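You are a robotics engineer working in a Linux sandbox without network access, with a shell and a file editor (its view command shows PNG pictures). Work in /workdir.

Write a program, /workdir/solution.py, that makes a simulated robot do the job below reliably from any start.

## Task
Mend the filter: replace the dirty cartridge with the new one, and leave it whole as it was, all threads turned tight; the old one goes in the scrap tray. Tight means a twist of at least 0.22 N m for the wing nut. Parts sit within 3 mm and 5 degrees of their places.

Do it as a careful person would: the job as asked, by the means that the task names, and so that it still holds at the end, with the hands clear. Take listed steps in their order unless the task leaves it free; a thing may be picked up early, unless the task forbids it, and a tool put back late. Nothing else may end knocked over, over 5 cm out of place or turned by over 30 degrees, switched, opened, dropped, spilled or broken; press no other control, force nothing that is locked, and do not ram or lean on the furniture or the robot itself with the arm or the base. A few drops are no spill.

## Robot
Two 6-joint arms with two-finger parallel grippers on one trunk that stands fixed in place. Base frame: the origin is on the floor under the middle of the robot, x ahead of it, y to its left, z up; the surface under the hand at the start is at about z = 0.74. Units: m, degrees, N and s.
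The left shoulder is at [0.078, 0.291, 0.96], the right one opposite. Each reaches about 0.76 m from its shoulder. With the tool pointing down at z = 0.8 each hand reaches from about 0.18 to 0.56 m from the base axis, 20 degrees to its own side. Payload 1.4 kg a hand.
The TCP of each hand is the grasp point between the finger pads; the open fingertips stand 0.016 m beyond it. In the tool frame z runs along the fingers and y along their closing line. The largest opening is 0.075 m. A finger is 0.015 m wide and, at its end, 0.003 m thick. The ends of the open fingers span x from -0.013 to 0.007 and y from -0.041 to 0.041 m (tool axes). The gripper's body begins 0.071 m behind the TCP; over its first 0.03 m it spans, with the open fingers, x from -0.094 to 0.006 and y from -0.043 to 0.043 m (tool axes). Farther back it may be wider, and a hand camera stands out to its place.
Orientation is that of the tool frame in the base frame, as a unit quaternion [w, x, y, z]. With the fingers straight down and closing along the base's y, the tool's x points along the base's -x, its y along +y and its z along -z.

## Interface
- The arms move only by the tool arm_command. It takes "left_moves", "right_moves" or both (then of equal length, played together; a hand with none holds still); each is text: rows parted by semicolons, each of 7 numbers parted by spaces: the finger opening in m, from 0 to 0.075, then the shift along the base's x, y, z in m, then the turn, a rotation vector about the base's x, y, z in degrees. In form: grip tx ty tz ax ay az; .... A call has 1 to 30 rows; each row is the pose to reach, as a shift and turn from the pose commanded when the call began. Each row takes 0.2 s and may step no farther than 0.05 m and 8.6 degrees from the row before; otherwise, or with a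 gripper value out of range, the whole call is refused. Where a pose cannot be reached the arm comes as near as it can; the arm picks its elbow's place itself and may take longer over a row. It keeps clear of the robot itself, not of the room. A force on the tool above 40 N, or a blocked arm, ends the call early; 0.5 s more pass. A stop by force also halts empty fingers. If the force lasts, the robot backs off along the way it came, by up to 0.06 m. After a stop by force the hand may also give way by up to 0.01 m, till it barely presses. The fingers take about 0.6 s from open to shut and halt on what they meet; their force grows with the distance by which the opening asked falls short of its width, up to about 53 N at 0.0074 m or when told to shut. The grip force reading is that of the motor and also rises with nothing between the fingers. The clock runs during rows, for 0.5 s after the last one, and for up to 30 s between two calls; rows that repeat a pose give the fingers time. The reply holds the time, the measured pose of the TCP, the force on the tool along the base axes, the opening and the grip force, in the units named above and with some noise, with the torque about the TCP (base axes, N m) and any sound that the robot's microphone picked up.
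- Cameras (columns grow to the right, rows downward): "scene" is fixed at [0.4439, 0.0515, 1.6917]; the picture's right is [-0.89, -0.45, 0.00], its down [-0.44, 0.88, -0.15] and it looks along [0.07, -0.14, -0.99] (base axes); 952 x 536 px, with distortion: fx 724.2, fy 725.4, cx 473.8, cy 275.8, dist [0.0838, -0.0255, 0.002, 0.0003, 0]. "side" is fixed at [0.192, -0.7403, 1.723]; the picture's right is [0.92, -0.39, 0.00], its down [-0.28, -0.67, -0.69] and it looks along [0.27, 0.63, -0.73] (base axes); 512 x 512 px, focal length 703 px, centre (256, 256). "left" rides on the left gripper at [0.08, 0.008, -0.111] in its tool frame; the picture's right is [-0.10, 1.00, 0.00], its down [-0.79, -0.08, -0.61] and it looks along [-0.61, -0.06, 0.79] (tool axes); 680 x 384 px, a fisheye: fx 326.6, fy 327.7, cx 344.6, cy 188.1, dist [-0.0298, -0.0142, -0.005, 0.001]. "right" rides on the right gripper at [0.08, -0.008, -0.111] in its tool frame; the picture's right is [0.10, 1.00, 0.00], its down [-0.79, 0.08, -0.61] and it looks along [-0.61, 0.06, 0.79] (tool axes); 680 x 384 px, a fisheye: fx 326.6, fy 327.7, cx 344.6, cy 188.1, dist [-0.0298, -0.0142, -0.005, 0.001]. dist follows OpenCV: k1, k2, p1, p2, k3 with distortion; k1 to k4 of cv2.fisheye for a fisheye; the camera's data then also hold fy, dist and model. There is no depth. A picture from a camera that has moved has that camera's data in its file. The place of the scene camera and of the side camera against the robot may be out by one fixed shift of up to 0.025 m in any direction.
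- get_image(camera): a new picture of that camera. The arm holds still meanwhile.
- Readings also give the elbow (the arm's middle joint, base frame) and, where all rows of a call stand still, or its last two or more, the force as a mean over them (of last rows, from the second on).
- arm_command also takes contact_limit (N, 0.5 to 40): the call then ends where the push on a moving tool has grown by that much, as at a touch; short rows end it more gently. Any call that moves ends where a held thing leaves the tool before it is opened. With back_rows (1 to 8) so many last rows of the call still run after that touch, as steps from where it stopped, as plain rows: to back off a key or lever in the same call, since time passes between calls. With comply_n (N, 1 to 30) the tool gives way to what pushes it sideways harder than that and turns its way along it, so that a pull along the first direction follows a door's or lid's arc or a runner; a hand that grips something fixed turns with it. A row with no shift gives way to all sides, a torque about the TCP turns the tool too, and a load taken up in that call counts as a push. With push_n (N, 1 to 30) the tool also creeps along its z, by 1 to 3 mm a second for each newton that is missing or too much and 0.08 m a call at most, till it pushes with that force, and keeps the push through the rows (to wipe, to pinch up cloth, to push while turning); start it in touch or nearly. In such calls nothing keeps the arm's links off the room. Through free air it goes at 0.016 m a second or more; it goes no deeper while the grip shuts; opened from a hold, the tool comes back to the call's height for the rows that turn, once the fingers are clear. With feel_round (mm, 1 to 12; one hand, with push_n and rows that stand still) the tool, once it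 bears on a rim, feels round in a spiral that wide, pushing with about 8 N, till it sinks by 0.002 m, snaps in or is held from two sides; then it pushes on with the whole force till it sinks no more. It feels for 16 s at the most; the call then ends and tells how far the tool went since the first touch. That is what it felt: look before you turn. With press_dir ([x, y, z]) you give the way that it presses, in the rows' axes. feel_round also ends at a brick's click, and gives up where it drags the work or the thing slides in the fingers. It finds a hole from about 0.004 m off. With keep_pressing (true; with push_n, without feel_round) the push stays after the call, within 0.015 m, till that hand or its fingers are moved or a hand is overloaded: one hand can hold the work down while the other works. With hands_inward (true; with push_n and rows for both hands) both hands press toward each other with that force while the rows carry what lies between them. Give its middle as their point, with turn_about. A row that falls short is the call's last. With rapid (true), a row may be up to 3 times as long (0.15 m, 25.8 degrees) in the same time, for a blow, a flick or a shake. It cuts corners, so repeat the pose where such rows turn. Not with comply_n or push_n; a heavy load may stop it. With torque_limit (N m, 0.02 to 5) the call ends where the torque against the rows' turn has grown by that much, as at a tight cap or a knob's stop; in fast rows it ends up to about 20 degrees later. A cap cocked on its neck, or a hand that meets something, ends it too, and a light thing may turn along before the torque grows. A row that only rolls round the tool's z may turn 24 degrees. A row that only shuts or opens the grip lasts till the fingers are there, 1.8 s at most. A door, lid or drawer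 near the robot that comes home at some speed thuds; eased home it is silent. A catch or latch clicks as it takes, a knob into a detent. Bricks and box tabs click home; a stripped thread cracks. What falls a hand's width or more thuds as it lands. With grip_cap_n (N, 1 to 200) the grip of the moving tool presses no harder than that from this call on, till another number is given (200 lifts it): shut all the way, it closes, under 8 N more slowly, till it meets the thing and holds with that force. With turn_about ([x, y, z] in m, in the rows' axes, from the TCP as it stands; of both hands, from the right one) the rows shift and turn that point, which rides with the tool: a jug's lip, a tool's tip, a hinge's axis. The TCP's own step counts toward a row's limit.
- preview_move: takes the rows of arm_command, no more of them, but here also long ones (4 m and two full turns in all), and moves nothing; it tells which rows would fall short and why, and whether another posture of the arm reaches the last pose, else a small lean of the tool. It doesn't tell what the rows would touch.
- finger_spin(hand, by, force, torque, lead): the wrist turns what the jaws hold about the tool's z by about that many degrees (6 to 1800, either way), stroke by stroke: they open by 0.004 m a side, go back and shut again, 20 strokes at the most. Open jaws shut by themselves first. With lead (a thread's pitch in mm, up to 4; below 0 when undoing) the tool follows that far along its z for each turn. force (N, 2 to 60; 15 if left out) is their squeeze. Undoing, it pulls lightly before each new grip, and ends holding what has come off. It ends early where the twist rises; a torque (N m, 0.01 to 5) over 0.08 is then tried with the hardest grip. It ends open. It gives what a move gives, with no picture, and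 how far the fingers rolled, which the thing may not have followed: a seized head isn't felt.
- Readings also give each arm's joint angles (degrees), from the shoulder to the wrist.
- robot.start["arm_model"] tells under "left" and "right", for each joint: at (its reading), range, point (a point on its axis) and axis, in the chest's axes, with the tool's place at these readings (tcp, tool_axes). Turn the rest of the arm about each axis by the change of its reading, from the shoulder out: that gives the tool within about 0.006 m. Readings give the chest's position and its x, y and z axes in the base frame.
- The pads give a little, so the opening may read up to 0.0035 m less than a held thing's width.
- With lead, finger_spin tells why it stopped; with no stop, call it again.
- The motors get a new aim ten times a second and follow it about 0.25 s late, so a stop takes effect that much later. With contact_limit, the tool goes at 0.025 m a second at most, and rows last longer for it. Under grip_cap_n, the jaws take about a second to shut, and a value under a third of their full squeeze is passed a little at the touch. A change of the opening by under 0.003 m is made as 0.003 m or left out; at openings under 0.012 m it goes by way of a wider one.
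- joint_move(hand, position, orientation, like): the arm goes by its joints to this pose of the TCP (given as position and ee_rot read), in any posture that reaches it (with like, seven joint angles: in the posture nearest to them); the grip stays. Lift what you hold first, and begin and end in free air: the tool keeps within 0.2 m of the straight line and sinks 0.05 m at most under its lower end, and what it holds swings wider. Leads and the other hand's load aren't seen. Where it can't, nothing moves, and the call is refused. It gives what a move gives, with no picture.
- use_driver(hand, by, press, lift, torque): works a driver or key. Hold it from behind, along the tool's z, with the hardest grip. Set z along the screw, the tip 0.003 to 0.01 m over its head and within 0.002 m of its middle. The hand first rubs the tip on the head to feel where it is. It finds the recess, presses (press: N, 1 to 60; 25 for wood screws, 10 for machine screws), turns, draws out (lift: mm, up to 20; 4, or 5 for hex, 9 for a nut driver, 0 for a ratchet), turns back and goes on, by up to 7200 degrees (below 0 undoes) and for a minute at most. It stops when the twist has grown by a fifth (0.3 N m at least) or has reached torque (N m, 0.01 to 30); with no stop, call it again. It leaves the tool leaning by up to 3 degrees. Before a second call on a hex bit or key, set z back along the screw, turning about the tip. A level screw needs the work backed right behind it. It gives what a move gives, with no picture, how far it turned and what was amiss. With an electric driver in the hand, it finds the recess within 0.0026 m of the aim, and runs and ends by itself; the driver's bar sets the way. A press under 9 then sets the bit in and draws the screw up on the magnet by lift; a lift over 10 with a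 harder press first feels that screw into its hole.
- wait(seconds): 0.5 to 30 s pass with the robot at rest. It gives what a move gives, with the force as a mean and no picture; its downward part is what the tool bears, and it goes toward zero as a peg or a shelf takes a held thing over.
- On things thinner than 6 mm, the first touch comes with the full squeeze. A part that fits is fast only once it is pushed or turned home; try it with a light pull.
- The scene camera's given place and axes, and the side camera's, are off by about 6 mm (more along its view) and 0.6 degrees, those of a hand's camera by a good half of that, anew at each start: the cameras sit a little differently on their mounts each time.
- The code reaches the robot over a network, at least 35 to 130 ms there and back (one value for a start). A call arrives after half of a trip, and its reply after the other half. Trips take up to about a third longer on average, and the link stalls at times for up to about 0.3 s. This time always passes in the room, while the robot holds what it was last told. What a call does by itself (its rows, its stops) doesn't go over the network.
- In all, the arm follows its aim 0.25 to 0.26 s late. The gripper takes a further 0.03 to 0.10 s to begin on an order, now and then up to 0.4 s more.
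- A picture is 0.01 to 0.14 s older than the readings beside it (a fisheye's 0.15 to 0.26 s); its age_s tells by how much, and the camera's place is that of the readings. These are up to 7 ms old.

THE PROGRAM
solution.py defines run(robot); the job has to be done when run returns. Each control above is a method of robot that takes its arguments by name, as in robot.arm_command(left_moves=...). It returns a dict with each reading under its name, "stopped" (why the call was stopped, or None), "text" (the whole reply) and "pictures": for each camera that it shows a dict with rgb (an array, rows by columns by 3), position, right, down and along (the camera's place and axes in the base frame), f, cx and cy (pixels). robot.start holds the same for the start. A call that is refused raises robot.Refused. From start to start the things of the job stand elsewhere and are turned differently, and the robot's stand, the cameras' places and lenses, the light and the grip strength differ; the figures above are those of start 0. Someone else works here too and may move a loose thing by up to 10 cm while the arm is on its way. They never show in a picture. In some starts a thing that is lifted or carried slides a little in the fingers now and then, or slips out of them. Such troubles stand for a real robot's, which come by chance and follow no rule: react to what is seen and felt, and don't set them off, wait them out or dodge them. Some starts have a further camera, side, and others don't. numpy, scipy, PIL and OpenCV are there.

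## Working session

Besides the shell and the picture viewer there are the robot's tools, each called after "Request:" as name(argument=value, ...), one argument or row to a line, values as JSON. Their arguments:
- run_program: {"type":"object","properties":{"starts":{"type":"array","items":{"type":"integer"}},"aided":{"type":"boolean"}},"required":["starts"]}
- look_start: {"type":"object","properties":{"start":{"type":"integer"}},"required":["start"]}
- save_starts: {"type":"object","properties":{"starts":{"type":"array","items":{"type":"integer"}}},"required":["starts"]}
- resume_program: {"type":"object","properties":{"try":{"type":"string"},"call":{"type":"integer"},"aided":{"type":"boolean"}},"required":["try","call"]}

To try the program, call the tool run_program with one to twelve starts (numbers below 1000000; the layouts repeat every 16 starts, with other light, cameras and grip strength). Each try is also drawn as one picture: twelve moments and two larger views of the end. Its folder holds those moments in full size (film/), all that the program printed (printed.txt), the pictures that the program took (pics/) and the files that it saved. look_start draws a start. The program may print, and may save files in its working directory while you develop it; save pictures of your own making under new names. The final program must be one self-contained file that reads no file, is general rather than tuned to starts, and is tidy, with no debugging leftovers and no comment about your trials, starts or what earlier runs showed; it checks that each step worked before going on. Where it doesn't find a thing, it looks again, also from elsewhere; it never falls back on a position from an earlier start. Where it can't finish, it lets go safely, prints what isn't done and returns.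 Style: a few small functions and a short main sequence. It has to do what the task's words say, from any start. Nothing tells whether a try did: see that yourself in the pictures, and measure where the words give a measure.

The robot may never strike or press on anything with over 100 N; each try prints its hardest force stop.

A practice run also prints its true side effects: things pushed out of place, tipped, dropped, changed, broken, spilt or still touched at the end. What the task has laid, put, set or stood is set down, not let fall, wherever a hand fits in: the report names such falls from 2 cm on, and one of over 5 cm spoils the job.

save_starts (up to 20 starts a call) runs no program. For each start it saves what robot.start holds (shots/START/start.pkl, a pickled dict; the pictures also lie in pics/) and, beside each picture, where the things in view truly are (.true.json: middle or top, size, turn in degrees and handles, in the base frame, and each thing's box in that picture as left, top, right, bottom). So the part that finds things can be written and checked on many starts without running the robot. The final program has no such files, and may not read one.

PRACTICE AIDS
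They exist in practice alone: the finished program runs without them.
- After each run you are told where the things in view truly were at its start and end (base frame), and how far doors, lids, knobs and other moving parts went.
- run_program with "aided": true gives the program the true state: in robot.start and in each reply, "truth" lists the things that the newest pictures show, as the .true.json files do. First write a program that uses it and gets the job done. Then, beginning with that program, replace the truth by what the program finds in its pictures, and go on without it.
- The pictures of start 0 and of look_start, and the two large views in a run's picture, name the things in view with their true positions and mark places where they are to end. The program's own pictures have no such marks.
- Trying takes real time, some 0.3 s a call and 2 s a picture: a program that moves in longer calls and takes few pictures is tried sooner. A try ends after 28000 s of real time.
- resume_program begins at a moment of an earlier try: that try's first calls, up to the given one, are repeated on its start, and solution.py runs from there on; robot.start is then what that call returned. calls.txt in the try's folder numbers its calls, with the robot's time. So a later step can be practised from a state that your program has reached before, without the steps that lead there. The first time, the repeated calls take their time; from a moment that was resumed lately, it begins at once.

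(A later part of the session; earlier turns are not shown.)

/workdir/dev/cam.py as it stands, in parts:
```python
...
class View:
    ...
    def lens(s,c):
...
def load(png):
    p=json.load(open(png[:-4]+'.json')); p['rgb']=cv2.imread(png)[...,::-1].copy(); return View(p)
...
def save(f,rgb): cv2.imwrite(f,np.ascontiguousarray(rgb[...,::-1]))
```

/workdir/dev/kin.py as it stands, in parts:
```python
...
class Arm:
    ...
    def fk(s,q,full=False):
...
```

View /tmp/a.png

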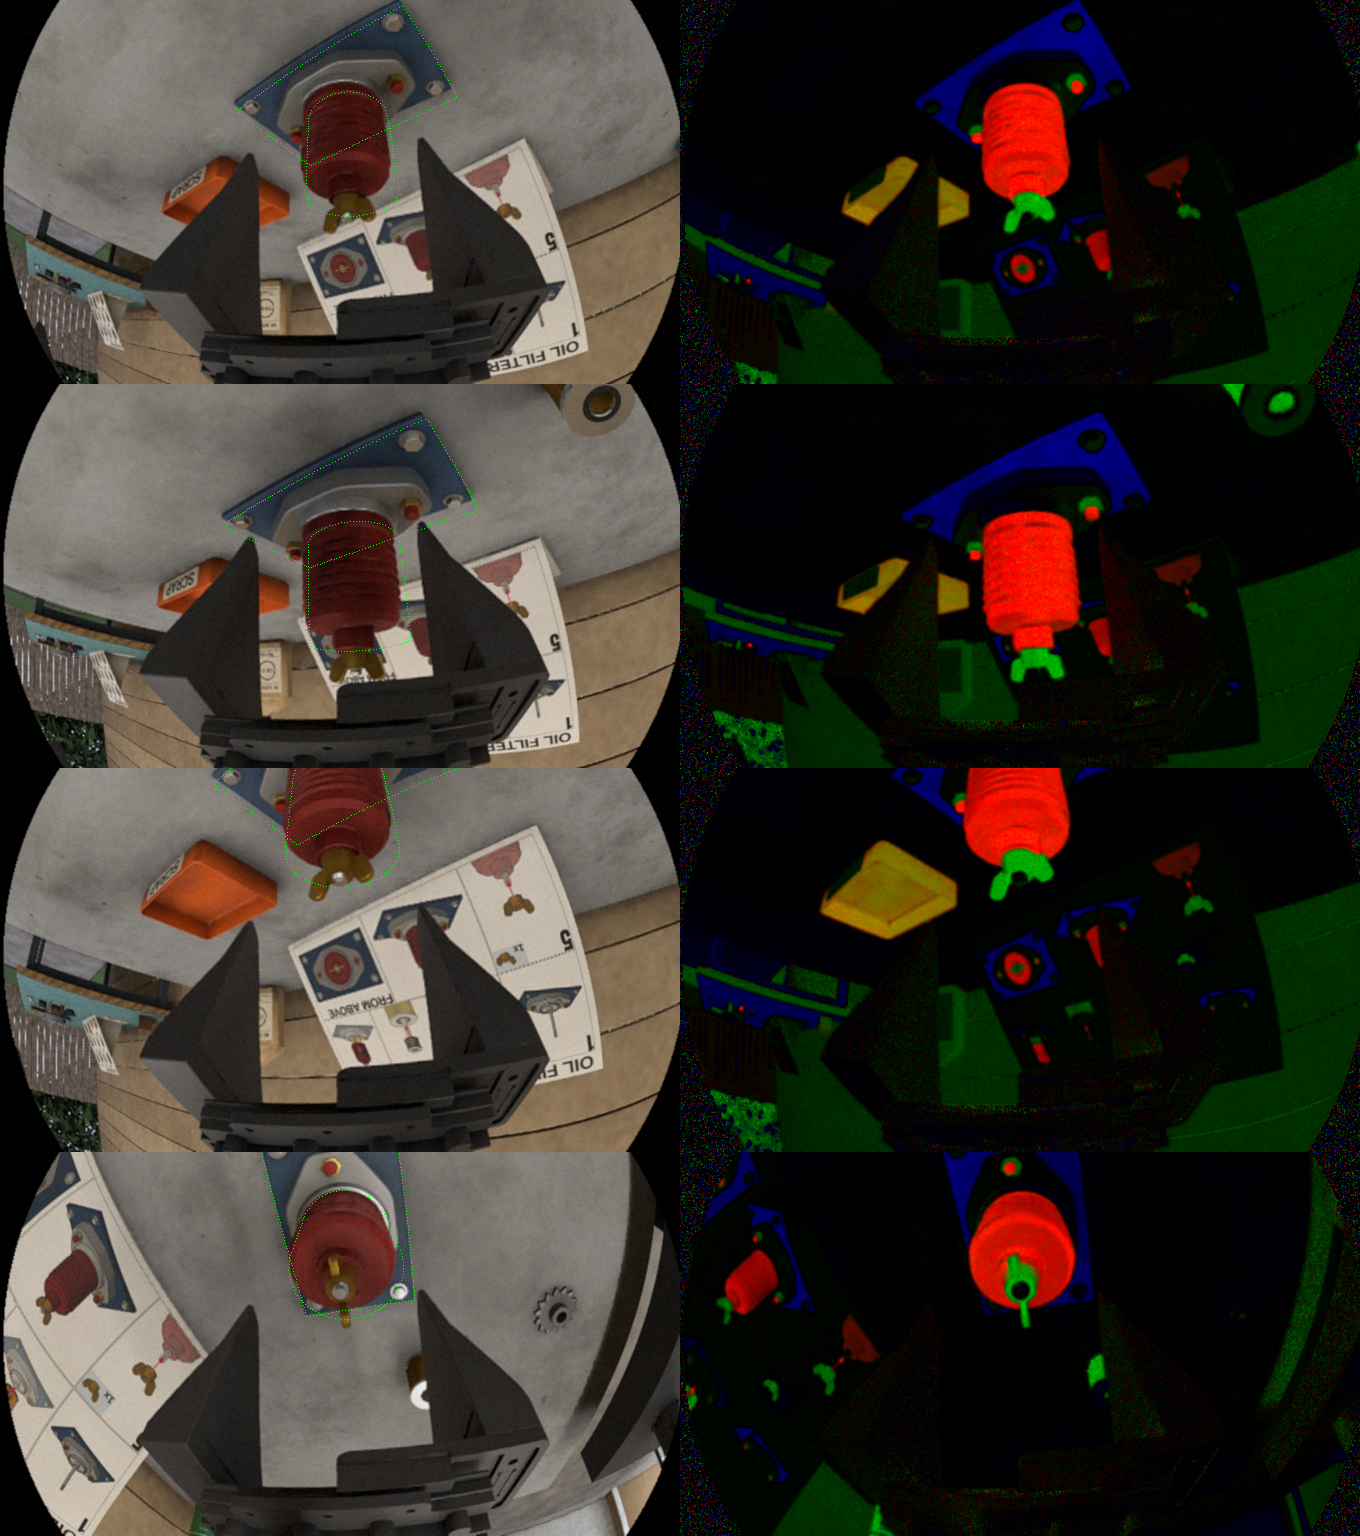

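```bash
cd /workdir/dev; cat > track.py <<'E'
from cam import *
from scipy import ndimage as ndi
from scipy.spatial import ConvexHull
def T(R=np.eye(3),p=(0,0,0)):
    M=np.eye(4); M[:3,:3]=R; M[:3,3]=p; return M
def X(x): return T(Rot.from_rotvec(x[3:6]).as_matrix(),x[:3])
def ap(M,V): return np.asarray(V)@M[:3,:3].T+M[:3,3]
inv=np.linalg.inv
def balance(rgb):
    f=rgb.astype(np.float32); s=f.sum(2)+1
    ok=(s>150)&(f.max(2)<245)&(np.ptp(f,axis=2)/s<0.09)
    g=np.median(f[ok]/s[ok][:,None],axis=0)
    return f/(3*g)/np.median(s[ok])*330
def prep(v):
    f=balance(v.rgb); r,g,b=np.moveaxis(f,-1,0); v.sum=cv2.GaussianBlur(f.sum(2),(0,0),1)+15
    v.ch=dict(blue=np.clip(b-r,0,None),red=np.clip(r-g-1.0*np.clip(g-b,0,None),0,None),yellow=np.clip(g-b,0,None),grey=f.mean(2))
    v.T=T(v.R,v.pos); return v
def box(hx,hy,z0,z1): return np.array([[a*hx,b*hy,z] for a in(-1,1) for b in(-1,1) for z in(z0,z1)])
def lathe(prof,c=(0,0),n=48):
    a=np.arange(n)*2*np.pi/n
    return np.vstack([np.c_[c[0]+r*np.cos(a),c[1]+r*np.sin(a),np.full(n,z)] for r,z in prof])
def outline(v,c,step=2.0):
    m=c.mean(0); m/=np.linalg.norm(m)
    a=np.cross(m,[0,1,0]); a/=np.linalg.norm(a); b=np.cross(m,a)
    h=ConvexHull(np.c_[c@a,c@b]/(c@m)[:,None]).vertices; g=np.roll(h,-1)
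    l=np.linalg.norm(v.lens(c[h])-v.lens(c[g]),axis=1); cum=np.r_[0,np.cumsum(l)]
    s=np.arange(min(step,cum[-1])/2,cum[-1],step); i=np.searchsorted(cum,s)-1; t=((s-cum[i])/l[i])[:,None]
    h,g=h[i],g[i]; P=c[h]*(1-t)+c[g]*t; uv=v.lens(P)
    d=v.lens(P+0.01*(c[g]-c[h]))-uv; n=np.c_[d[:,1],-d[:,0]]; n/=np.linalg.norm(n,axis=1)[:,None]
    if np.sum(n*(uv-uv.mean(0)))<0: n=-n
    return (h,g,t),uv,n
def edges(v,ch,uv,n,reach,sign=1,thr=3):
    t=np.arange(-reach-3,reach+3.01,0.5)
    q=(uv[:,None]+t[None,:,None]*n[:,None]).astype(np.float32)
    rm=lambda im:cv2.remap(im,q[...,0],q[...,1],cv2.INTER_LINEAR,borderValue=np.nan)
    p=rm(v.ch[ch])
    g=np.nan_to_num(-ndi.gaussian_filter1d(p*sign,2,axis=1,order=1)*2)
    k=np.argmax(g[:,6:-6],1)+6; r=np.arange(len(k))
    a,b,c=g[r,k-1],g[r,k],g[r,k+1]
    ok=(b>thr)&(b>=a)&(b>=c)&np.isfinite(p).all(1)
    if ch!='grey':
        nn=p/rm(v.sum); hi=nn[r,k-5*sign]; lo=nn[r,k+5*sign]
        ok&=(hi>dict(blue=.08,red=.15,yellow=.12)[ch])&(lo<0.45*hi)
    return t[k]+0.25*(a-c)/np.minimum(a-2*b+c,-1e-6),ok
def linearize(v,model,x,reach,eps=1e-5):
    S=model(x); D=[model(x+eps*e) for e in np.eye(len(x))]; Js=[];rs=[];info=[]
    for j,(V,ch,sign) in enumerate(S):
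        (h,g,t),uv,n=outline(v,V)
        d,ok=edges(v,ch,uv,n,reach,sign)
        J=np.array([np.sum((v.lens(Sd[j][0][h]*(1-t)+Sd[j][0][g]*t)-uv)*n,1)/eps for Sd in D]).T
        Js.append(J[ok]); rs.append(d[ok]); info.append((uv,n,d,ok))
    return np.vstack(Js),np.concatenate(rs),info
def solve(J,r,x,sig,scale):
    dx=np.zeros(len(x)); P=np.diag(1/np.array(sig,float)**2)
    for _ in range(6):
        w=1/(1+((r-J@dx)/scale)**2)**2
        H=J.T@(J*w[:,None]); dx=np.linalg.solve(H+P,J.T@(w*r)-P@x)
    return dx,w
def fit(v,model,sig,reaches=(12,8,5,3,2,2),x=None):
    x=np.zeros(len(sig)) if x is None else x
    for reach in reaches:
        J,r,info=linearize(v,model,x,reach); dx,w=solve(J,r,x,sig,max(1,reach/2)); x=x+dx
    return x,w.sum(),info
def draw(v,info,z=2):
    o=cv2.resize(v.rgb,None,fx=z,fy=z,interpolation=cv2.INTER_CUBIC)
    for uv,n,d,ok in info:
        for u,dd,k in zip(uv,d,ok):
            if abs(u).max()<2000: cv2.circle(o,tuple(np.round((u+.5)*z-.5).astype(int)),0,((0,255,0) if abs(dd)<0.8 else (255,255,0)) if k else (0,160,255),1)
    return o
E
cat > calib.py <<'E'
from track import *
import sys
np.set_printoptions(precision=2,suppress=True,linewidth=200)
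P0=dict(hx=52,hy=85,t=6,bx=40,by=73,wr=8,wh=1.5,hr=6.3,hh=6,py=50.5,pr=4.5,pz0=29,pz1=35,fx1=41,fy1=14,fx2=18,fy2=60,fx3=12,fy3=62,fz=20,cr=32.2,cz0=32,cz1=92,ctr=29,cz2=98,br=12,bz=111)
names=list(P0)
def shapes(s):
    p=dict(zip(names,s)); S=[(box(p['hx'],p['hy'],0,p['t']),'blue',1)]
    for a in(-1,1):
        for b in(-1,1):
            S.append((lathe([(p['wr'],p['t']),(p['wr'],p['t']+p['wh']),(p['hr'],p['t']+p['hh'])],(a*p['bx'],b*p['by']),24),'blue',-1))
        S.append((lathe([(p['pr'],p['pz0']),(p['pr'],p['pz1'])],(0,a*p['py']),24),'red',1))
    S.append((np.array([[a*p['fx%d'%k],b*p['fy%d'%k],z] for a in(-1,1) for b in(-1,1) for k in(1,2,3) for z in(p['t'],p['fz'])]),'blue',-1))
    S.append((lathe([(p['cr']-2,p['cz0']),(p['cr'],42e-3),(p['cr'],p['cz1']),(p['ctr'],p['cz2'])]),'red',1))
    S.append((lathe([(p['br'],p['cz2']),(p['br'],p['bz'])]),'red',1))
    return S
def coarse(v,C,S):
    # image shift that lays the plate and cover over their colours
    m=np.zeros(v.rgb.shape[:2]+(2,),np.float32); lab=np.zeros(v.rgb.shape[:2],np.uint8)
    for k,val in((0,1),(7,3),(8,2)):
        cv2.fillPoly(lab,[np.round(outline(v,ap(inv(C),S[k][0]))[1]).astype(np.int32)],val)
    sc=0
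    for val,ch,th in((1,'blue',.08),(2,'red',.15)):
        im=cv2.copyMakeBorder((v.ch[ch]/v.sum>th).astype(np.float32)*2-1,70,70,70,70,0,value=0)
        sc=sc+cv2.matchTemplate(im,(lab==val).astype(np.float32),cv2.TM_CCORR)
    dy,dx=np.array(np.unravel_index(sc.argmax(),sc.shape))-70
    return C@X([0,0,0,dy/327,-dx/327,0])
if __name__=='__main__':
    s=np.array(list(P0.values()))*1e-3; s0=s.copy(); views=[]
    W=T(p=[0.5,0.05,0.74])
    for st in range(3):
        for k,(tag,cam,r) in enumerate(pickle.load(open(f'../runs/003_start{st}/log.pkl','rb'))):
            if tag=='g': continue
            v=prep(View(r['pictures'][cam])); v.id=(st,k,cam); v.read=r['read']; S=shapes(s)
            C=coarse(v,inv(W)@v.T,S)
            x,n,info=fit(v,lambda x:[(ap(inv(C@X(x)),V),c,g) for V,c,g in S],[.02]*3+[.08]*3,(16,12,8,5,3,3))
            v.C=C@X(x); views.append(v)
    for it in range(6):
        H=np.diag(1/np.where(np.isin(names,['hy']),1e-6,1e-3)**2); b=H@(s0-s)
        for v in views:
            model=lambda x:[(ap(inv(v.C@X(x[:6])),V),c,g) for V,c,g in shapes(s+x[6:])]
            S=shapes(s)
            x,v.n,v.info=fit(v,lambda x:[(ap(inv(v.C@X(x)),V),c,g) for V,c,g in S],[.02]*3+[.08]*3,(3,2)); v.C=v.C@X(x)
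            J,r,info=linearize(v,model,np.zeros(6+len(s)),3); w=1/(1+(r/1.5)**2)**2
            A=J.T@(J*w[:,None]); g=J.T@(w*r); K=A[6:,:6]@inv(A[:6,:6]+np.eye(6)*100)
            H+=A[6:,6:]-K@A[:6,6:]; b+=g[6:]-K@g[:6]
        s=s+np.linalg.solve(H,b); print(dict(zip(names,(s*1000).round(1).tolist())),sum(v.n for v in views))
    pickle.dump([(v.id,v.C,v.T,v.read,v.n) for v in views],open('poses.pkl','wb')); pickle.dump(s,open('shape.pkl','wb'))
    for v in views:
        cam=v.id[2]; q=v.read[cam+'_ee_rot']; Tt=T(Rot.from_quat([*q[1:],q[0]]).as_matrix(),v.read[cam+'_position'])
        Tr=W@v.C@inv(v.T)@Tt
        print(v.id,int(v.n),'dp',(Tr[:3,3]-Tt[:3,3])*1000,'dR base',Rot.from_matrix(Tr[:3,:3]@Tt[:3,:3].T).as_rotvec(degrees=True),'tool',Rot.from_matrix(Tt[:3,:3].T@Tr[:3,:3]).as_rotvec(degrees=True),np.round(v.read[cam+'_joint angles']).astype(int))
    save('/tmp/a.png',np.hstack([draw(views[k],views[k].info,3)[:750,650:1450] for k in (3,43)]))
E
time python3 calib.py
```

```text
{'hx': 51.7, 'hy': 85.0, 't': 5.1, 'bx': 39.5, 'by': 72.6, 'wr': 8.3, 'wh': 1.8, 'hr': 6.3, 'hh': 6.1, 'py': 50.6, 'pr': 4.4, 'pz0': 27.8, 'pz1': 33.1, 'fx1': 41.6, 'fy1': 17.0, 'fx2': 17.8, 'fy2': 59.8, 'fx3': 11.6, 'fy3': 62.2, 'fz': 20.4, 'cr': 32.2, 'cz0': 32.0, 'cz1': 92.0, 'ctr': 29.0, 'cz2': 99.2, 'br': 13.4, 'bz': 110.7} 11010.721545167118
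{'hx': 51.7, 'hy': 85.0, 't': 5.2, 'bx': 39.4, 'by': 72.6, 'wr': 8.4, 'wh': 1.6, 'hr': 6.0, 'hh': 6.3, 'py': 50.6, 'pr': 4.4, 'pz0': 27.7, 'pz1': 33.1, 'fx1': 41.9, 'fy1': 19.1, 'fx2': 17.9, 'fy2': 59.7, 'fx3': 11.6, 'fy3': 62.3, 'fz': 21.1, 'cr': 32.2, 'cz0': 32.0, 'cz1': 92.0, 'ctr': 29.0, 'cz2': 99.7, 'br': 13.8, 'bz': 111.7} 13232.893937180263
{'hx': 51.7, 'hy': 85.0, 't': 5.3, 'bx': 39.4, 'by': 72.6, 'wr': 8.4, 'wh': 1.5, 'hr': 5.9, 'hh': 6.3, 'py': 50.6, 'pr': 4.4, 'pz0': 27.7, 'pz1': 33.1, 'fx1': 42.0, 'fy1': 20.4, 'fx2': 18.0, 'fy2': 59.5, 'fx3': 11.6, 'fy3': 62.3, 'fz': 21.4, 'cr': 32.2, 'cz0': 32.1, 'cz1': 92.0, 'ctr': 29.0, 'cz2': 100.3, 'br': 14.1, 'bz': 113.4} 14202.192482229686
{'hx': 51.7, 'hy': 85.0, 't': 5.3, 'bx': 39.4, 'by': 72.6, 'wr': 8.4, 'wh': 1.5, 'hr': 5.9, 'hh': 6.3, 'py': 50.6, 'pr': 4.4, 'pz0': 27.7, 'pz1': 33.1, 'fx1': 42.0, 'fy1': 21.1, 'fx2': 18.0, 'fy2': 59.3, 'fx3': 11.8, 'fy3': 62.3, 'fz': 21.5, 'cr': 32.2, 'cz0': 32.1, 'cz1': 92.0, 'ctr': 29.0, 'cz2': 100.0, 'br': 14.2, 'bz': 115.2} 14751.519417637648
{'hx': 51.7, 'hy': 85.0, 't': 5.3, 'bx': 39.4, 'by': 72.6, 'wr': 8.4, 'wh': 1.5, 'hr': 5.9, 'hh': 6.3, 'py': 50.6, 'pr': 4.3, 'pz0': 27.6, 'pz1': 33.1, 'fx1': 42.0, 'fy1': 21.4, 'fx2': 18.1, 'fy2': 59.1, 'fx3': 12.0, 'fy3': 62.3, 'fz': 21.5, 'cr': 32.2, 'cz0': 32.0, 'cz1': 92.0, 'ctr': 29.0, 'cz2': 99.3, 'br': 14.2, 'bz': 116.0} 15062.086819685885
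{'hx': 51.7, 'hy': 85.0, 't': 5.3, 'bx': 39.4, 'by': 72.6, 'wr': 8.4, 'wh': 1.4, 'hr': 5.9, 'hh': 6.3, 'py': 50.6, 'pr': 4.3, 'pz0': 27.6, 'pz1': 33.1, 'fx1': 42.0, 'fy1': 21.6, 'fx2': 18.3, 'fy2': 58.9, 'fx3': 12.2, 'fy3': 62.3, 'fz': 21.5, 'cr': 32.2, 'cz0': 32.1, 'cz1': 92.0, 'ctr': 29.0, 'cz2': 99.0, 'br': 14.3, 'bz': 116.2} 15145.744621547903
(0, 0, 'left') 300 dp [-1.43 14.58 -3.52] dR base [2.14 3.11 2.02] tool [-1.01  3.76 -1.78] [29 21  0 90 48 90  0]
(0, 1, 'left') 321 dp [-0.58 14.59 -3.25] dR base [2.24 3.2  2.08] tool [-1.04  3.9  -1.84] [29 27  0 93 40 90  0]
(0, 2, 'left') 310 dp [-0.41 14.87 -8.71] dR base [1.98 3.54 2.01] tool [-1.08  4.06 -1.68] [ 30  18   0 112  15  90   0]
(0, 3, 'left') 41 dp [ 30.89 -34.42  40.85] dR base [12.04 -5.61 42.58] tool [-32.89   1.21 -30.1 ] [ 30  26   0 113  11  90  -1]
(0, 4, 'left') 36 dp [ 36.24 -15.87  17.97] dR base [  6.99 -14.48   2.12] tool [-13.47  -9.02   0.39] [29 38  0 80 52 89 -1]
(0, 5, 'left') 220 dp [ 0.12 15.84 -4.63] dR base [1.8  3.44 1.9 ] tool [-0.51  3.89 -1.82] [30 47  0 55 58 90  0]
(0, 6, 'left') 203 dp [ 1.74 14.42 -5.06] dR base [1.33 2.83 1.74] tool [-0.63  3.12 -1.62] [30 32  0 83 36 90  0]
(0, 7, 'left') 285 dp [-1.14 12.9  -3.46] dR base [1.54 3.79 1.92] tool [ 1.67  3.23 -2.68] [ 23  31   0  83  50  78 -35]
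(0, 8, 'left') 369 dp [-0.66 15.5  -3.64] dR base [2.66 2.38 1.98] tool [-3.17  2.38 -0.98] [ 35  31   0  82  50 101  33]
(0, 9, 'left') 356 dp [-3.83 12.2  -3.8 ] dR base [3.84 2.03 1.88] tool [-4.61 -0.11 -1.06] [ 35  53   0  44  80 100  64]
(0, 10, 'left') 294 dp [-4.92  8.73 -4.58] dR base [3.36 1.88 1.8 ] tool [-3.5  -1.85 -1.56] [25 54  0 40 80 90 80]
(0, 11, 'left') 282 dp [-5.33  7.3  -4.86] dR base [3.85 1.6  1.99] tool [-3.31 -2.74 -1.69] [25 55  0 39 80 89 85]
(0, 12, 'left') 230 dp [-2.71  6.47 -4.63] dR base [4.15 2.17 2.02] tool [-2.4  -3.87 -2.3 ] [ 24  55   0  46  81  86 109]
(0, 13, 'left') 327 dp [-0.65 10.5  -1.24] dR base [3.24 2.31 2.08] tool [-3.78 -1.27 -2.06] [25 51  0 48 82 91 79]
(0, 14, 'left') 360 dp [-0.62 11.49 -0.41] dR base [2.79 2.28 2.09] tool [-3.67 -0.26 -1.96] [26 52  0 46 81 92 68]
(0, 15, 'left') 374 dp [-0.02 11.66 -0.14] dR base [2.81 2.37 2.17] tool [-3.77  0.19 -1.99] [26 52  0 45 81 92 63]
(0, 16, 'left') 185 dp [-4.02  4.12 -4.06] dR base [4.93 1.99 1.97] tool [-1.64 -4.85 -2.45] [ 24  42   0  66  77  87 117]
(0, 22, 'right') 265 dp [ -6.12 -10.5   -7.82] dR base [-1.44  1.83 -1.34] tool [0.69 2.32 1.16] [38 24  0 89 37 90  0]
(0, 23, 'right') 291 dp [-2.21 -9.57 -9.32] dR base [-1.5   1.91 -1.25] tool [0.62 2.43 1.08] [39 33  0 91 25 90  0]
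(0, 24, 'right') 7 dp [  1.15 -40.04  29.61] dR base [  5.17 -12.73 -12.92] tool [ 11.17 -13.22   7.49] [ 39  34   0 109  -2  91   1]
(0, 25, 'right') 62 dp [ 58.7   35.47 -45.64] dR base [-0.14  1.33 -9.66] tool [4.92 1.11 8.34] [38 46  0 62 38 90  0]
(0, 26, 'right') 41 dp [ -76.5  -125.85   91.88] dR base [13.7  -7.21  6.34] tool [ -3.67 -15.46  -5.24] [ 32  33   0  93  28  77 -25]
(1, 0, 'left') 319 dp [-1.37  9.88 -4.44] dR base [ 1.23  1.38 -0.07] tool [-0.35  1.81  0.2 ] [30 21  0 90 48 90  0]
(1, 1, 'left') 358 dp [-0.36 10.33 -4.39] dR base [ 1.19  1.53 -0.14] tool [-0.2   1.92  0.22] [30 28  0 92 40 90  0]
(1, 2, 'left') 321 dp [-0.11  9.2  -7.05] dR base [ 1.45  1.69 -0.25] tool [-0.19  2.19  0.44] [ 29  18   0 112  16  90  -1]
(1, 3, 'left') 76 dp [ 83.51 -33.76  17.28] dR base [ 8.5  -3.14 37.86] tool [-27.1    1.51 -27.91] [ 30  26   0 113  10  90  -1]
(1, 4, 'left') 54 dp [62.07 36.7  -2.27] dR base [-12.94  -6.3    1.64] tool [  7.62 -11.96  -2.96] [29 38  0 81 51 90 -1]
(1, 5, 'left') 187 dp [ 1.72 11.01 -4.34] dR base [ 0.92  1.84 -0.23] tool [0.19 2.05 0.18] [30 48  0 53 59 90  0]
(1, 6, 'left') 188 dp [ 0.66 11.3  -6.69] dR base [ 0.93  1.5  -0.35] tool [0.12 1.77 0.34] [30 32  0 82 37 90  0]
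(1, 7, 'left') 299 dp [-0.43  7.39 -4.43] dR base [ 0.54  1.56 -0.17] tool [ 1.07  1.25 -0.22] [ 23  30   0  84  50  78 -35]
(1, 8, 'left') 403 dp [-0.68 11.49 -4.07] dR base [ 1.54  1.59 -0.17] tool [-1.38  1.6   0.67] [ 36  31   0  83  49 101  34]
(1, 9, 'left') 396 dp [-2.95  8.24 -3.22] dR base [ 1.99  1.71 -0.29] tool [-2.48  0.51  0.74] [35 54  0 40 82 99 64]
(1, 10, 'left') 340 dp [-3.58  4.94 -2.65] dR base [ 1.73  1.03 -0.29] tool [-1.83 -0.82  0.34] [25 54  0 40 84 90 80]
(1, 11, 'left') 296 dp [-3.1   3.39 -3.03] dR base [ 1.93  0.7  -0.38] tool [-1.32 -1.56  0.44] [24 59  0 34 83 89 94]
(1, 12, 'left') 263 dp [-3.81  4.05 -4.23] dR base [ 1.9   0.94 -0.34] tool [-1.11 -1.82  0.26] [ 24  57   0  41  84  89 110]
(1, 13, 'left') 309 dp [ 0.48 10.86 -1.88] dR base [0.85 1.26 0.04] tool [-0.11  1.52  0.02] [31 45  0 52 85 92  1]
(1, 14, 'left') 295 dp [ 3.11 10.18 -4.45] dR base [0.25 1.99 0.18] tool [ 1.96 -0.45 -0.17] [ 36  47   0  50  84  90 -74]
(1, 15, 'left') 362 dp [ 3.55  5.58 -5.1 ] dR base [ 0.77  2.27 -0.2 ] tool [ 2.23 -0.89  0.12] [ 34  60   0  32  83  90 -96]
(1, 16, 'left') 356 dp [ 4.82  5.55 -4.14] dR base [ 0.74  2.53 -0.02] tool [ 2.06 -1.64  0.07] [  35   57    0   39   85   91 -110]
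(1, 22, 'right') 276 dp [ -6.87 -14.61  -6.49] dR base [-1.44  1.08 -1.06] tool [0.94 1.73 0.68] [39 24  0 89 36 90  1]
(1, 23, 'right') 317 dp [ -4.5  -10.14  -5.32] dR base [-1.65  1.11 -0.88] tool [0.98 1.88 0.45] [38 33  0 92 25 90  0]
(1, 24, 'right') 23 dp [19.12  3.23 53.92] dR base [ -6.96 -12.84  -5.11] tool [13.56 -5.8  -4.7 ] [ 39  34   0 108  -2  90   0]
(1, 25, 'right') 8 dp [ 56.59  35.96 -43.94] dR base [-0.8  -1.94 -5.98] tool [ 4.93 -1.02  3.85] [38 45  0 63 37 90  0]
(1, 26, 'right') 42 dp [-70.73  -4.94   8.88] dR base [ 10.58 -22.31   5.6 ] tool [  9.36 -20.45 -11.64] [ 32  34   0  92  28  77 -25]
(2, 0, 'left') 294 dp [-1.01  2.02  3.41] dR base [-0.84 -2.18  0.57] tool [-0.52 -2.31 -0.41] [29 21  0 90 48 90  0]
(2, 1, 'left') 326 dp [0.35 1.7  3.  ] dR base [-0.75 -2.14  0.59] tool [-0.6  -2.22 -0.41] [30 28  0 92 40 90  0]
(2, 2, 'left') 229 dp [-1.01  2.54  5.58] dR base [-0.69 -1.8   0.44] tool [-0.51 -1.9  -0.18] [ 29  18   0 113  15  89  -1]
(2, 3, 'left') 23 dp [17.13 28.78 53.2 ] dR base [-3.13 -3.22 13.43] tool [ -5.76  -4.32 -12.19] [ 30  26   0 113  11  90   0]
(2, 4, 'left') 39 dp [-13.35  21.75  38.41] dR base [ -6.91 -21.18   1.81] tool [ -4.87 -21.8   -0.89] [30 37  0 81 51 90  0]
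(2, 5, 'left') 25 dp [ 58.22 -16.63 -36.59] dR base [-6.46 -7.81 16.68] tool [ -4.06  -9.98 -16.28] [29 48  0 53 59 90  0]
(2, 6, 'left') 11 dp [34.44 -6.86 17.02] dR base [ -7.67 -10.71   6.37] tool [ -2.01 -13.1   -6.19] [30 32  0 83 36 90  0]
(2, 7, 'left') 247 dp [0.36 0.05 2.67] dR base [-0.94 -2.44  0.61] tool [-1.75 -2.03 -0.03] [ 24  31   0  83  50  78 -35]
(2, 8, 'left') 361 dp [-2.5   2.11  2.47] dR base [-0.83 -2.07  0.67] tool [ 0.54 -2.08 -0.91] [ 36  30   0  83  49 102  34]
(2, 9, 'left') 359 dp [-4.46 -0.01  0.05] dR base [-0.24 -1.9   0.5 ] tool [ 1.04 -1.53 -0.7 ] [35 53  0 43 80 99 64]
(2, 10, 'left') 335 dp [-5.25  0.84  0.55] dR base [-0.11 -2.12  0.28] tool [ 1.79 -1.14 -0.28] [25 54  0 40 86 90 80]
(2, 11, 'left') 296 dp [-6.7   1.07  0.94] dR base [ 0.03 -2.54  0.24] tool [ 2.38 -0.89 -0.22] [25 61  0 31 88 90 95]
(2, 12, 'left') 227 dp [-6.66 -0.19 -0.31] dR base [ 0.3  -2.27  0.57] tool [ 2.24 -0.47 -0.58] [ 25  58   0  37  85  90 110]
(2, 13, 'left') 319 dp [ 0.29  2.41 -1.34] dR base [-1.03 -2.5   0.6 ] tool [-0.37 -2.68 -0.59] [30 47  0 48 86 90  0]
(2, 14, 'left') 225 dp [-0.98 -2.39 -2.57] dR base [-2.22 -2.51  0.79] tool [-3.12 -1.24 -0.76] [ 36  47   0  49  84  90 -74]
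(2, 15, 'left') 272 dp [ 2.27 -5.01 -0.  ] dR base [-2.21 -0.3   0.51] tool [-1.67 -1.48 -0.54] [ 35  61   0  31  88  90 -96]
(2, 16, 'left') 286 dp [ 1.93 -6.33  0.94] dR base [-1.83 -0.03  0.45] tool [-1.52 -1.03 -0.44] [  34   57    0   40   84   90 -110]
(2, 22, 'right') 203 dp [-9.4   2.83  6.39] dR base [ 1.08 -3.93 -1.08] tool [ 1.9  -3.76  0.15] [39 23  0 90 37 90  1]
(2, 23, 'right') 254 dp [-7.95  3.07  5.65] dR base [ 1.08 -3.73 -0.84] tool [ 1.67 -3.61 -0.02] [39 34  0 90 26 90  1]
(2, 24, 'right') 57 dp [67.67 -5.62 10.63] dR base [ 7.04 -4.6  -2.95] tool [-0.16 -7.95  4.01] [ 39  34   0 108  -3  90   0]
(2, 25, 'right') 17 dp [31.24 23.65 -5.12] dR base [-1.38 -9.05 -6.98] tool [ 9.47 -6.25  1.92] [38 45  0 63 37 90  0]
(2, 26, 'right') 60 dp [-15.73   5.84  45.02] dR base [ 4.93 -2.4   0.74] tool [-0.73 -5.47 -0.46] [ 32  33   0  92  28  76 -25]
real	0m28.968s
user	0m28.571s
sys	0m0.624s
```

View /tmp/a.png

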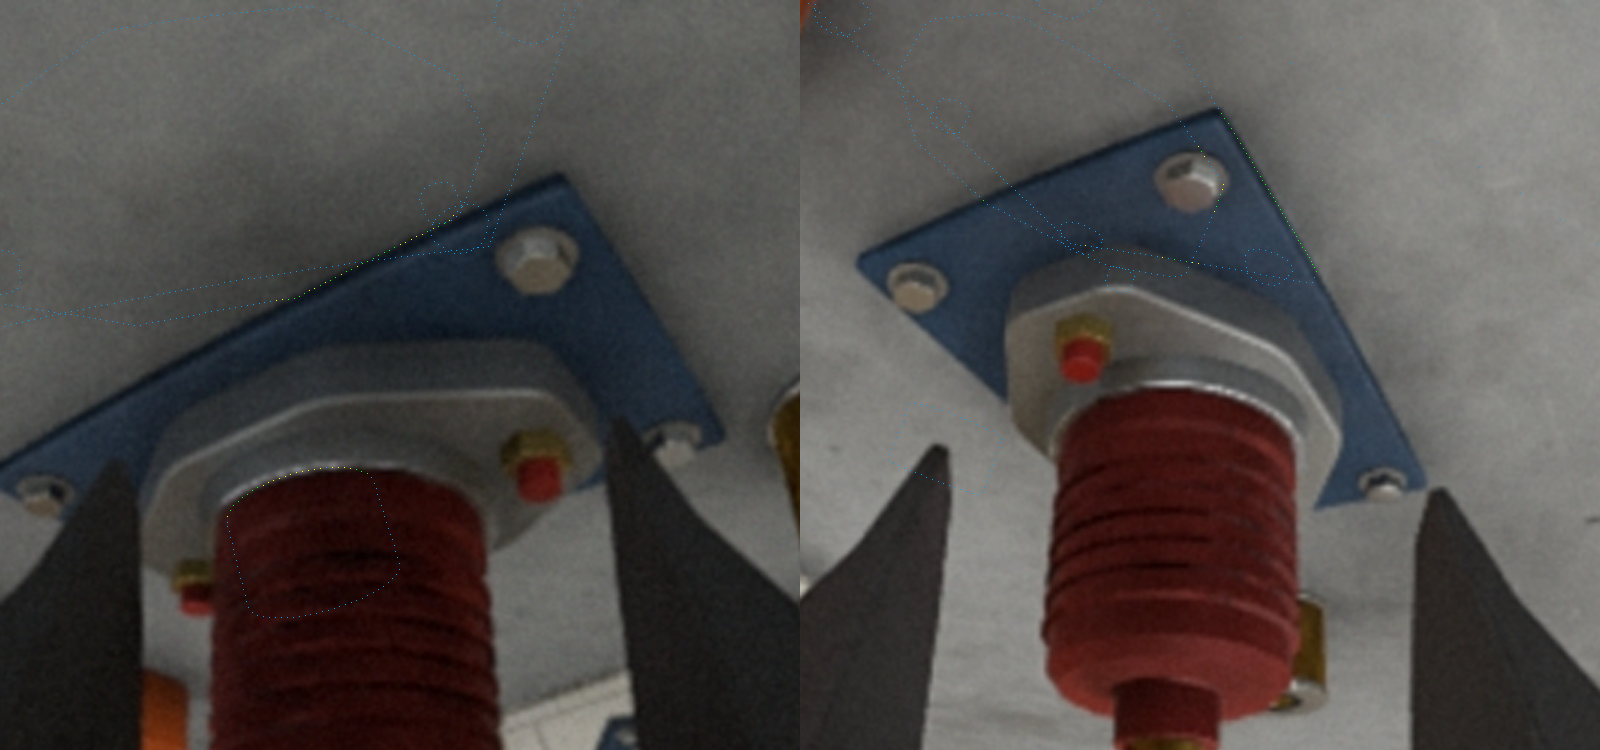

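```bash
cd /workdir/dev; python3 - <<'E'
s=open('calib.py').read()
s=s.replace("(p['cr']-2,p['cz0'])","(p['cr']-2e-3,p['cz0'])")
s=s.replace("P0=dict(hx=52,hy=85,t=6,bx=40,by=73,wr=8,wh=1.5,hr=6.3,hh=6,py=50.5,pr=4.5,pz0=29,pz1=35,fx1=41,fy1=14,fx2=18,fy2=60,fx3=12,fy3=62,fz=20,cr=32.2,cz0=32,cz1=92,ctr=29,cz2=98,br=12,bz=111)","P0=dict(hx=51.7,hy=85,t=5.3,bx=39.4,by=72.6,wr=8.4,wh=1.5,hr=6,hh=6.3,py=50.6,pr=4.4,pz0=27.6,pz1=33.1,fx1=42,fy1=21,fx2=18,fy2=59,fx3=12,fy3=62.3,fz=21.5,cr=32.2,cz0=32,cz1=92,ctr=29,cz2=98,br=13,bz=111)")
s=s.replace("        print(v.id,int(v.n)","        if v.n<150: print(v.id,int(v.n)").replace("print(dict(zip","it==5 and print(dict(zip")
open('calib.py','w').write(s)
E
python3 calib.py
cat > joff.py <<'E'
from track import *
from kin import Arm
from scipy.optimize import least_squares
np.set_printoptions(precision=2,suppress=True,linewidth=200)
P=pickle.load(open('poses.pkl','rb')); W=T(p=[0.5,0.05,0.74])
for st in range(3):
    start=pickle.load(open(f'../shots/{st}/start.pkl','rb')); a=Arm(start,'left')
    D=[p for p in P if p[0][0]==st and p[0][2]=='left' and p[4]>150]
    def res(x):
        out=[]
        for id,C,Tc,read,n in D:
            q=np.radians(np.array(read['left_joint angles'])[[0,1,3,4,5,6]])
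            p0,R0=a.fk(q); p1,R1=a.fk(q+x[:6])
            e=read['left_ee_rot']; Tt=T(Rot.from_quat([*e[1:],e[0]]).as_matrix(),read['left_position'])
            mount=inv(Tt)@Tc@X(x[6:12])
            pred=T(R1,p1)@inv(T(R0,p0))@Tt; obs=W@X(x[12:18])@C@inv(mount)
            out.append(np.r_[(obs[:3,3]-pred[:3,3])*1000,Rot.from_matrix(obs[:3,:3]@pred[:3,:3].T).as_rotvec(degrees=True)*3])
        return np.r_[np.ravel(out),x[:6]/.05,x[6:9]/.003,x[9:12]/.007,x[12:15]/.005,x[15:]/.01]
    r=least_squares(res,np.zeros(18)); x=r.x
    print(st,'joint',np.degrees(x[:6]),'mount',x[6:9]*1000,np.degrees(x[9:12]),'base',x[12:15]*1000,np.degrees(x[15:]))
    E=r.fun[:-18].reshape(-1,6)/[1,1,1,3,3,3]; print('rms',np.sqrt((E**2).mean(0)))
    if st==0: print(E)
E
python3 joff.py
```

```text
{'hx': 51.5, 'hy': 85.0, 't': 5.2, 'bx': 39.2, 'by': 72.7, 'wr': 8.4, 'wh': 1.5, 'hr': 6.2, 'hh': 5.6, 'py': 50.7, 'pr': 4.4, 'pz0': 27.5, 'pz1': 33.0, 'fx1': 41.7, 'fy1': 21.7, 'fx2': 18.5, 'fy2': 58.4, 'fx3': 12.6, 'fy3': 62.2, 'fz': 21.9, 'cr': 32.6, 'cz0': 26.3, 'cz1': 86.5, 'ctr': 28.4, 'cz2': 96.0, 'br': 12.7, 'bz': 110.5} 23772.43042954139
(0, 25, 'right') 94 dp [-1.07  2.16  6.49] dR base [-6.75  2.98  0.19] tool [ 2.77  6.5  -2.13] [38 46  0 62 38 90  0]
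(2, 25, 'right') 83 dp [-7.62  4.6   6.83] dR base [ 1.26 -3.14 -0.88] tool [ 1.28 -3.25  0.18] [38 45  0 63 37 90  0]
0 joint [-0.57  0.55 -0.17  3.76  0.79  1.72] mount [ 3.7  -1.81 -3.27] [-0.6  -0.25 -0.44] base [-11.66   0.72   0.86] [-0.55 -0.26  0.57]
rms [1.29 0.78 1.1  0.18 0.23 0.15]
[[-1.04  0.97  0.59  0.03  0.12  0.03]
 [-0.37  0.39  0.29  0.    0.05  0.06]
 [-0.58  1.31 -1.62 -0.13 -0.05 -0.07]
 [ 0.5  -0.32 -1.29  0.    0.19 -0.16]
 [ 0.57 -0.51  0.71 -0.15  0.05 -0.07]
 [ 0.21  0.54  0.5  -0.01  0.3   0.11]
 [ 2.3  -1.05  3.05 -0.08 -0.11  0.  ]
 [-1.82 -0.57  0.14 -0.37 -0.3   0.03]
 [-0.38  0.75  0.6   0.17  0.2   0.11]
 [-1.95 -0.31 -1.    0.43  0.56 -0.03]
 [-0.92 -0.7  -0.79  0.11 -0.09 -0.3 ]
 [-1.41 -0.7  -0.25  0.23 -0.44 -0.31]
 [ 0.07 -0.47 -1.63  0.02 -0.12  0.05]
 [ 1.68  0.91 -0.28 -0.06 -0.14  0.15]
 [ 1.69  0.45  0.66 -0.1  -0.15  0.22]
 [ 2.2   0.71  0.65 -0.16 -0.06  0.26]
 [-0.31 -1.42 -0.37  0.2   0.14  0.02]]
1 joint [-0.39 -0.22  0.54  1.76 -0.24 -0.22] mount [ 2.19 -1.85 -0.58] [-0.32  0.08 -0.04] base [-7.04 -0.75  2.47] [-0.37 -0.24  0.46]
rms [0.74 0.74 0.8  0.16 0.24 0.17]
2 joint [ 0.27  0.32  0.13 -2.12 -0.22  0.72] mount [ 3.87  1.54 -0.94] [-0.31  0.36  0.07] base [ 6.74 -5.39 -1.61] [-0.28  0.02  0.17]
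rms [0.69 0.73 0.9  0.12 0.24 0.16]
```

View /tmp/a.png

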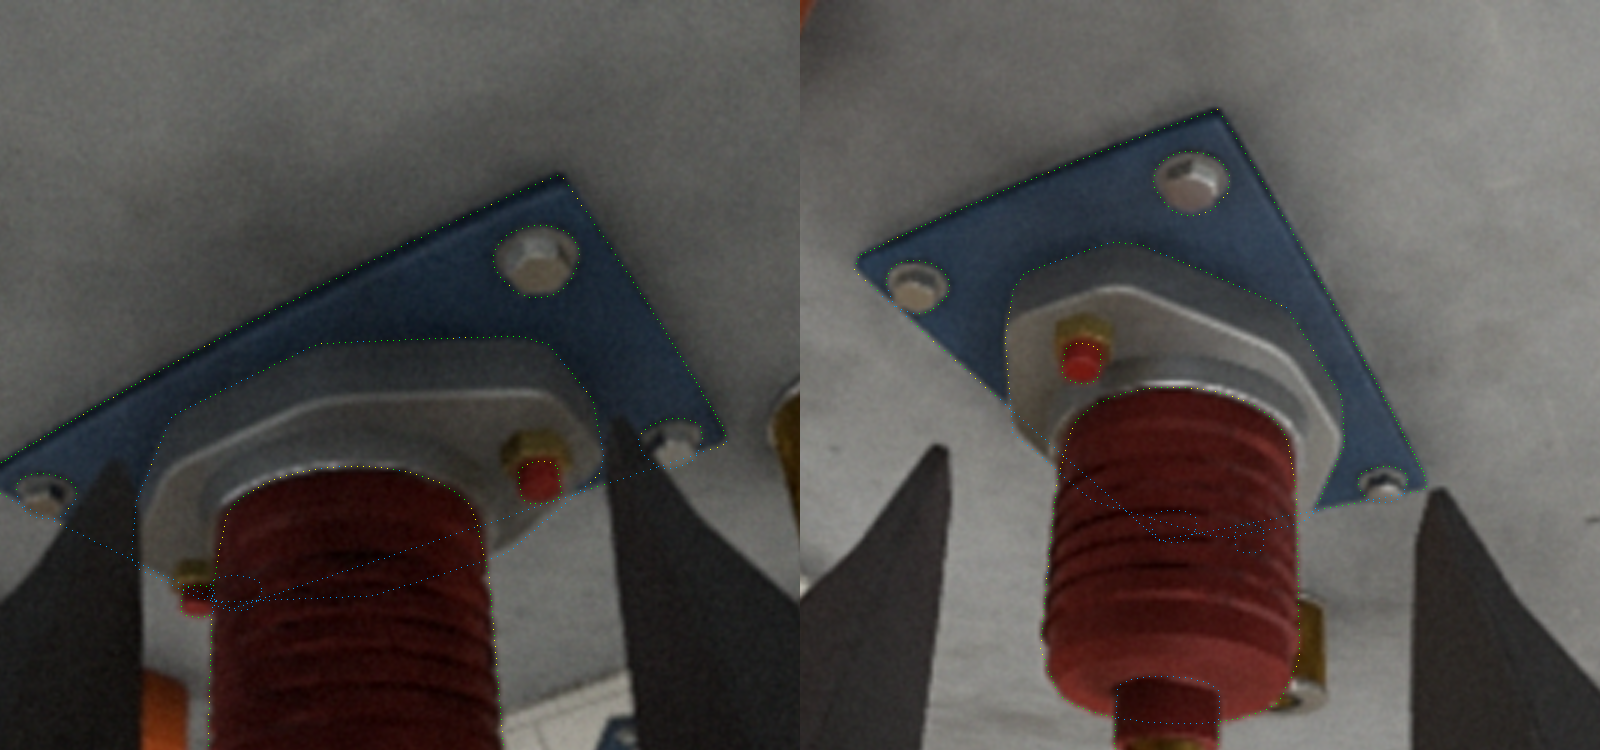

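```bash
cd /workdir/dev; python3 - <<'E'
from track import *
L=pickle.load(open('../runs/003_start2/log.pkl','rb'))
ims=[]
for tag,cam,r in [L[14]]+[l for l in L if l[0]=='g'][1::3]:
    v=View(r['pictures'][cam]); print(r['read']['left_opening'])
    o=(255*(v.rgb/255.)**0.6).astype(np.uint8)[110:330,170:510]
    ims.append(cv2.resize(o,None,fx=2.4,fy=2.4,interpolation=cv2.INTER_CUBIC))
r=cv2.imread('../runs/002_start0/pics/090_right.png')
r=cv2.imread('../shots/5/pics/000_left.png')[...,::-1]
tag,cam,r=L[-3]
sc=cv2.imread('../shots/0/pics/000_side.png')[180:300,90:215,::-1]
sc=cv2.resize((255*(sc/255.)**0.6).astype(np.uint8),ims[0].shape[1::-1],interpolation=cv2.INTER_CUBIC)
save('/tmp/a.png',np.vstack([np.hstack(ims[:2]),np.hstack([ims[2],sc])]))
E
```

```text
0.075
0.0451
0.0
```

View /tmp/a.png

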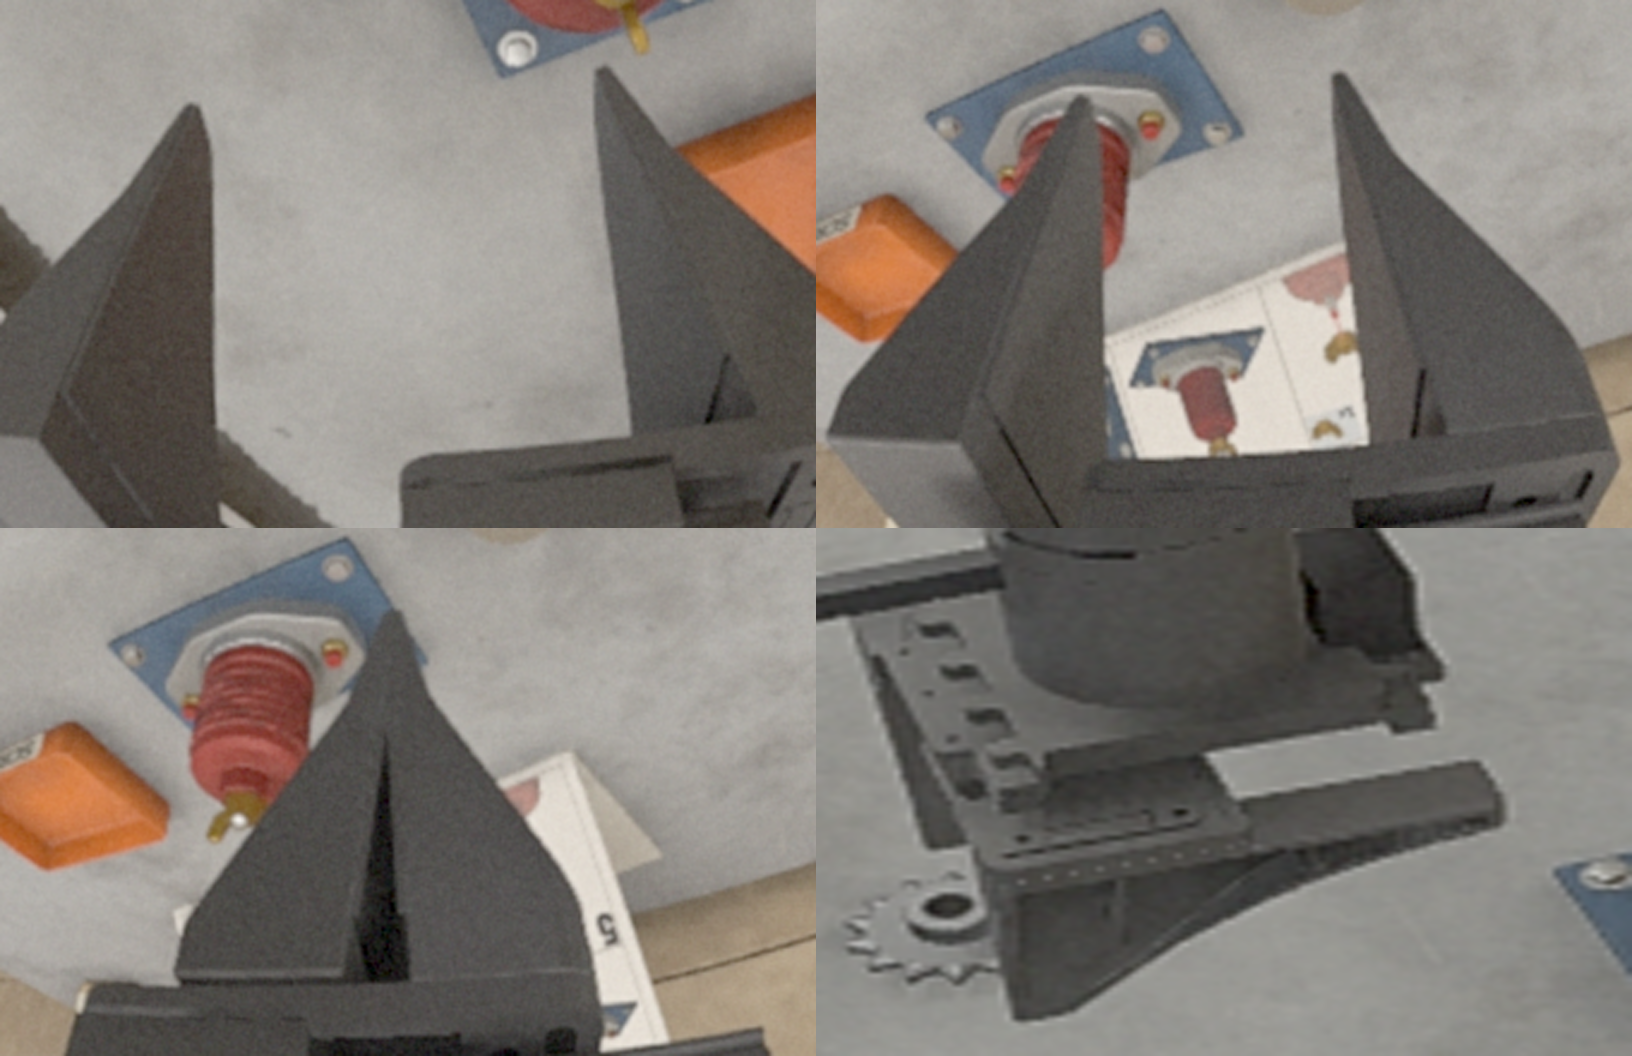

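Request:
save_starts(
  starts=[16,17,18,19,20,21,22,23,24,25,26,27,28,29,30,31,32,33,34,35],
)

```text
shots/16: start.pkl, pics/000_scene.true.json, pics/000_right.true.json, pics/000_left.true.json, pics/000_side.true.json
shots/17: start.pkl, pics/000_scene.true.json, pics/000_right.true.json, pics/000_left.true.json, pics/000_side.true.json
shots/18: start.pkl, pics/000_scene.true.json, pics/000_right.true.json, pics/000_left.true.json, pics/000_side.true.json
shots/19: start.pkl, pics/000_scene.true.json, pics/000_right.true.json, pics/000_left.true.json, pics/000_side.true.json
shots/20: start.pkl, pics/000_scene.true.json, pics/000_right.true.json, pics/000_left.true.json, pics/000_side.true.json
shots/21: start.pkl, pics/000_scene.true.json, pics/000_right.true.json, pics/000_left.true.json, pics/000_side.true.json
shots/22: start.pkl, pics/000_scene.true.json, pics/000_right.true.json, pics/000_left.true.json, pics/000_side.true.json
shots/23: start.pkl, pics/000_scene.true.json, pics/000_right.true.json, pics/000_left.true.json, pics/000_side.true.json
shots/24: start.pkl, pics/000_scene.true.json, pics/000_right.true.json, pics/000_left.true.json, pics/000_side.true.json
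shots/25: start.pkl, pics/000_scene.true.json, pics/000_right.true.json, pics/000_left.true.json, pics/000_side.true.json
shots/26: start.pkl, pics/000_scene.true.json, pics/000_right.true.json, pics/000_left.true.json, pics/000_side.true.json
shots/27: start.pkl, pics/000_scene.true.json, pics/000_right.true.json, pics/000_left.true.json, pics/000_side.true.json
shots/28: start.pkl, pics/000_scene.true.json, pics/000_right.true.json, pics/000_left.true.json, pics/000_side.true.json
shots/29: start.pkl, pics/000_scene.true.json, pics/000_right.true.json, pics/000_left.true.json, pics/000_side.true.json
shots/30: start.pkl, pics/000_scene.true.json, pics/000_right.true.json, pics/000_left.true.json, pics/000_side.true.json
shots/31: start.pkl, pics/000_scene.true.json, pics/000_right.true.json, pics/000_left.true.json, pics/000_side.true.json
shots/32: start.pkl, pics/000_scene.true.json, pics/000_right.true.json, pics/000_left.true.json, pics/000_side.true.json
shots/33: start.pkl, pics/000_scene.true.json, pics/000_right.true.json, pics/000_left.true.json, pics/000_side.true.json
shots/34: start.pkl, pics/000_scene.true.json, pics/000_right.true.json, pics/000_left.true.json, pics/000_side.true.json
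shots/35: start.pkl, pics/000_scene.true.json, pics/000_right.true.json, pics/000_left.true.json, pics/000_side.true.json
```

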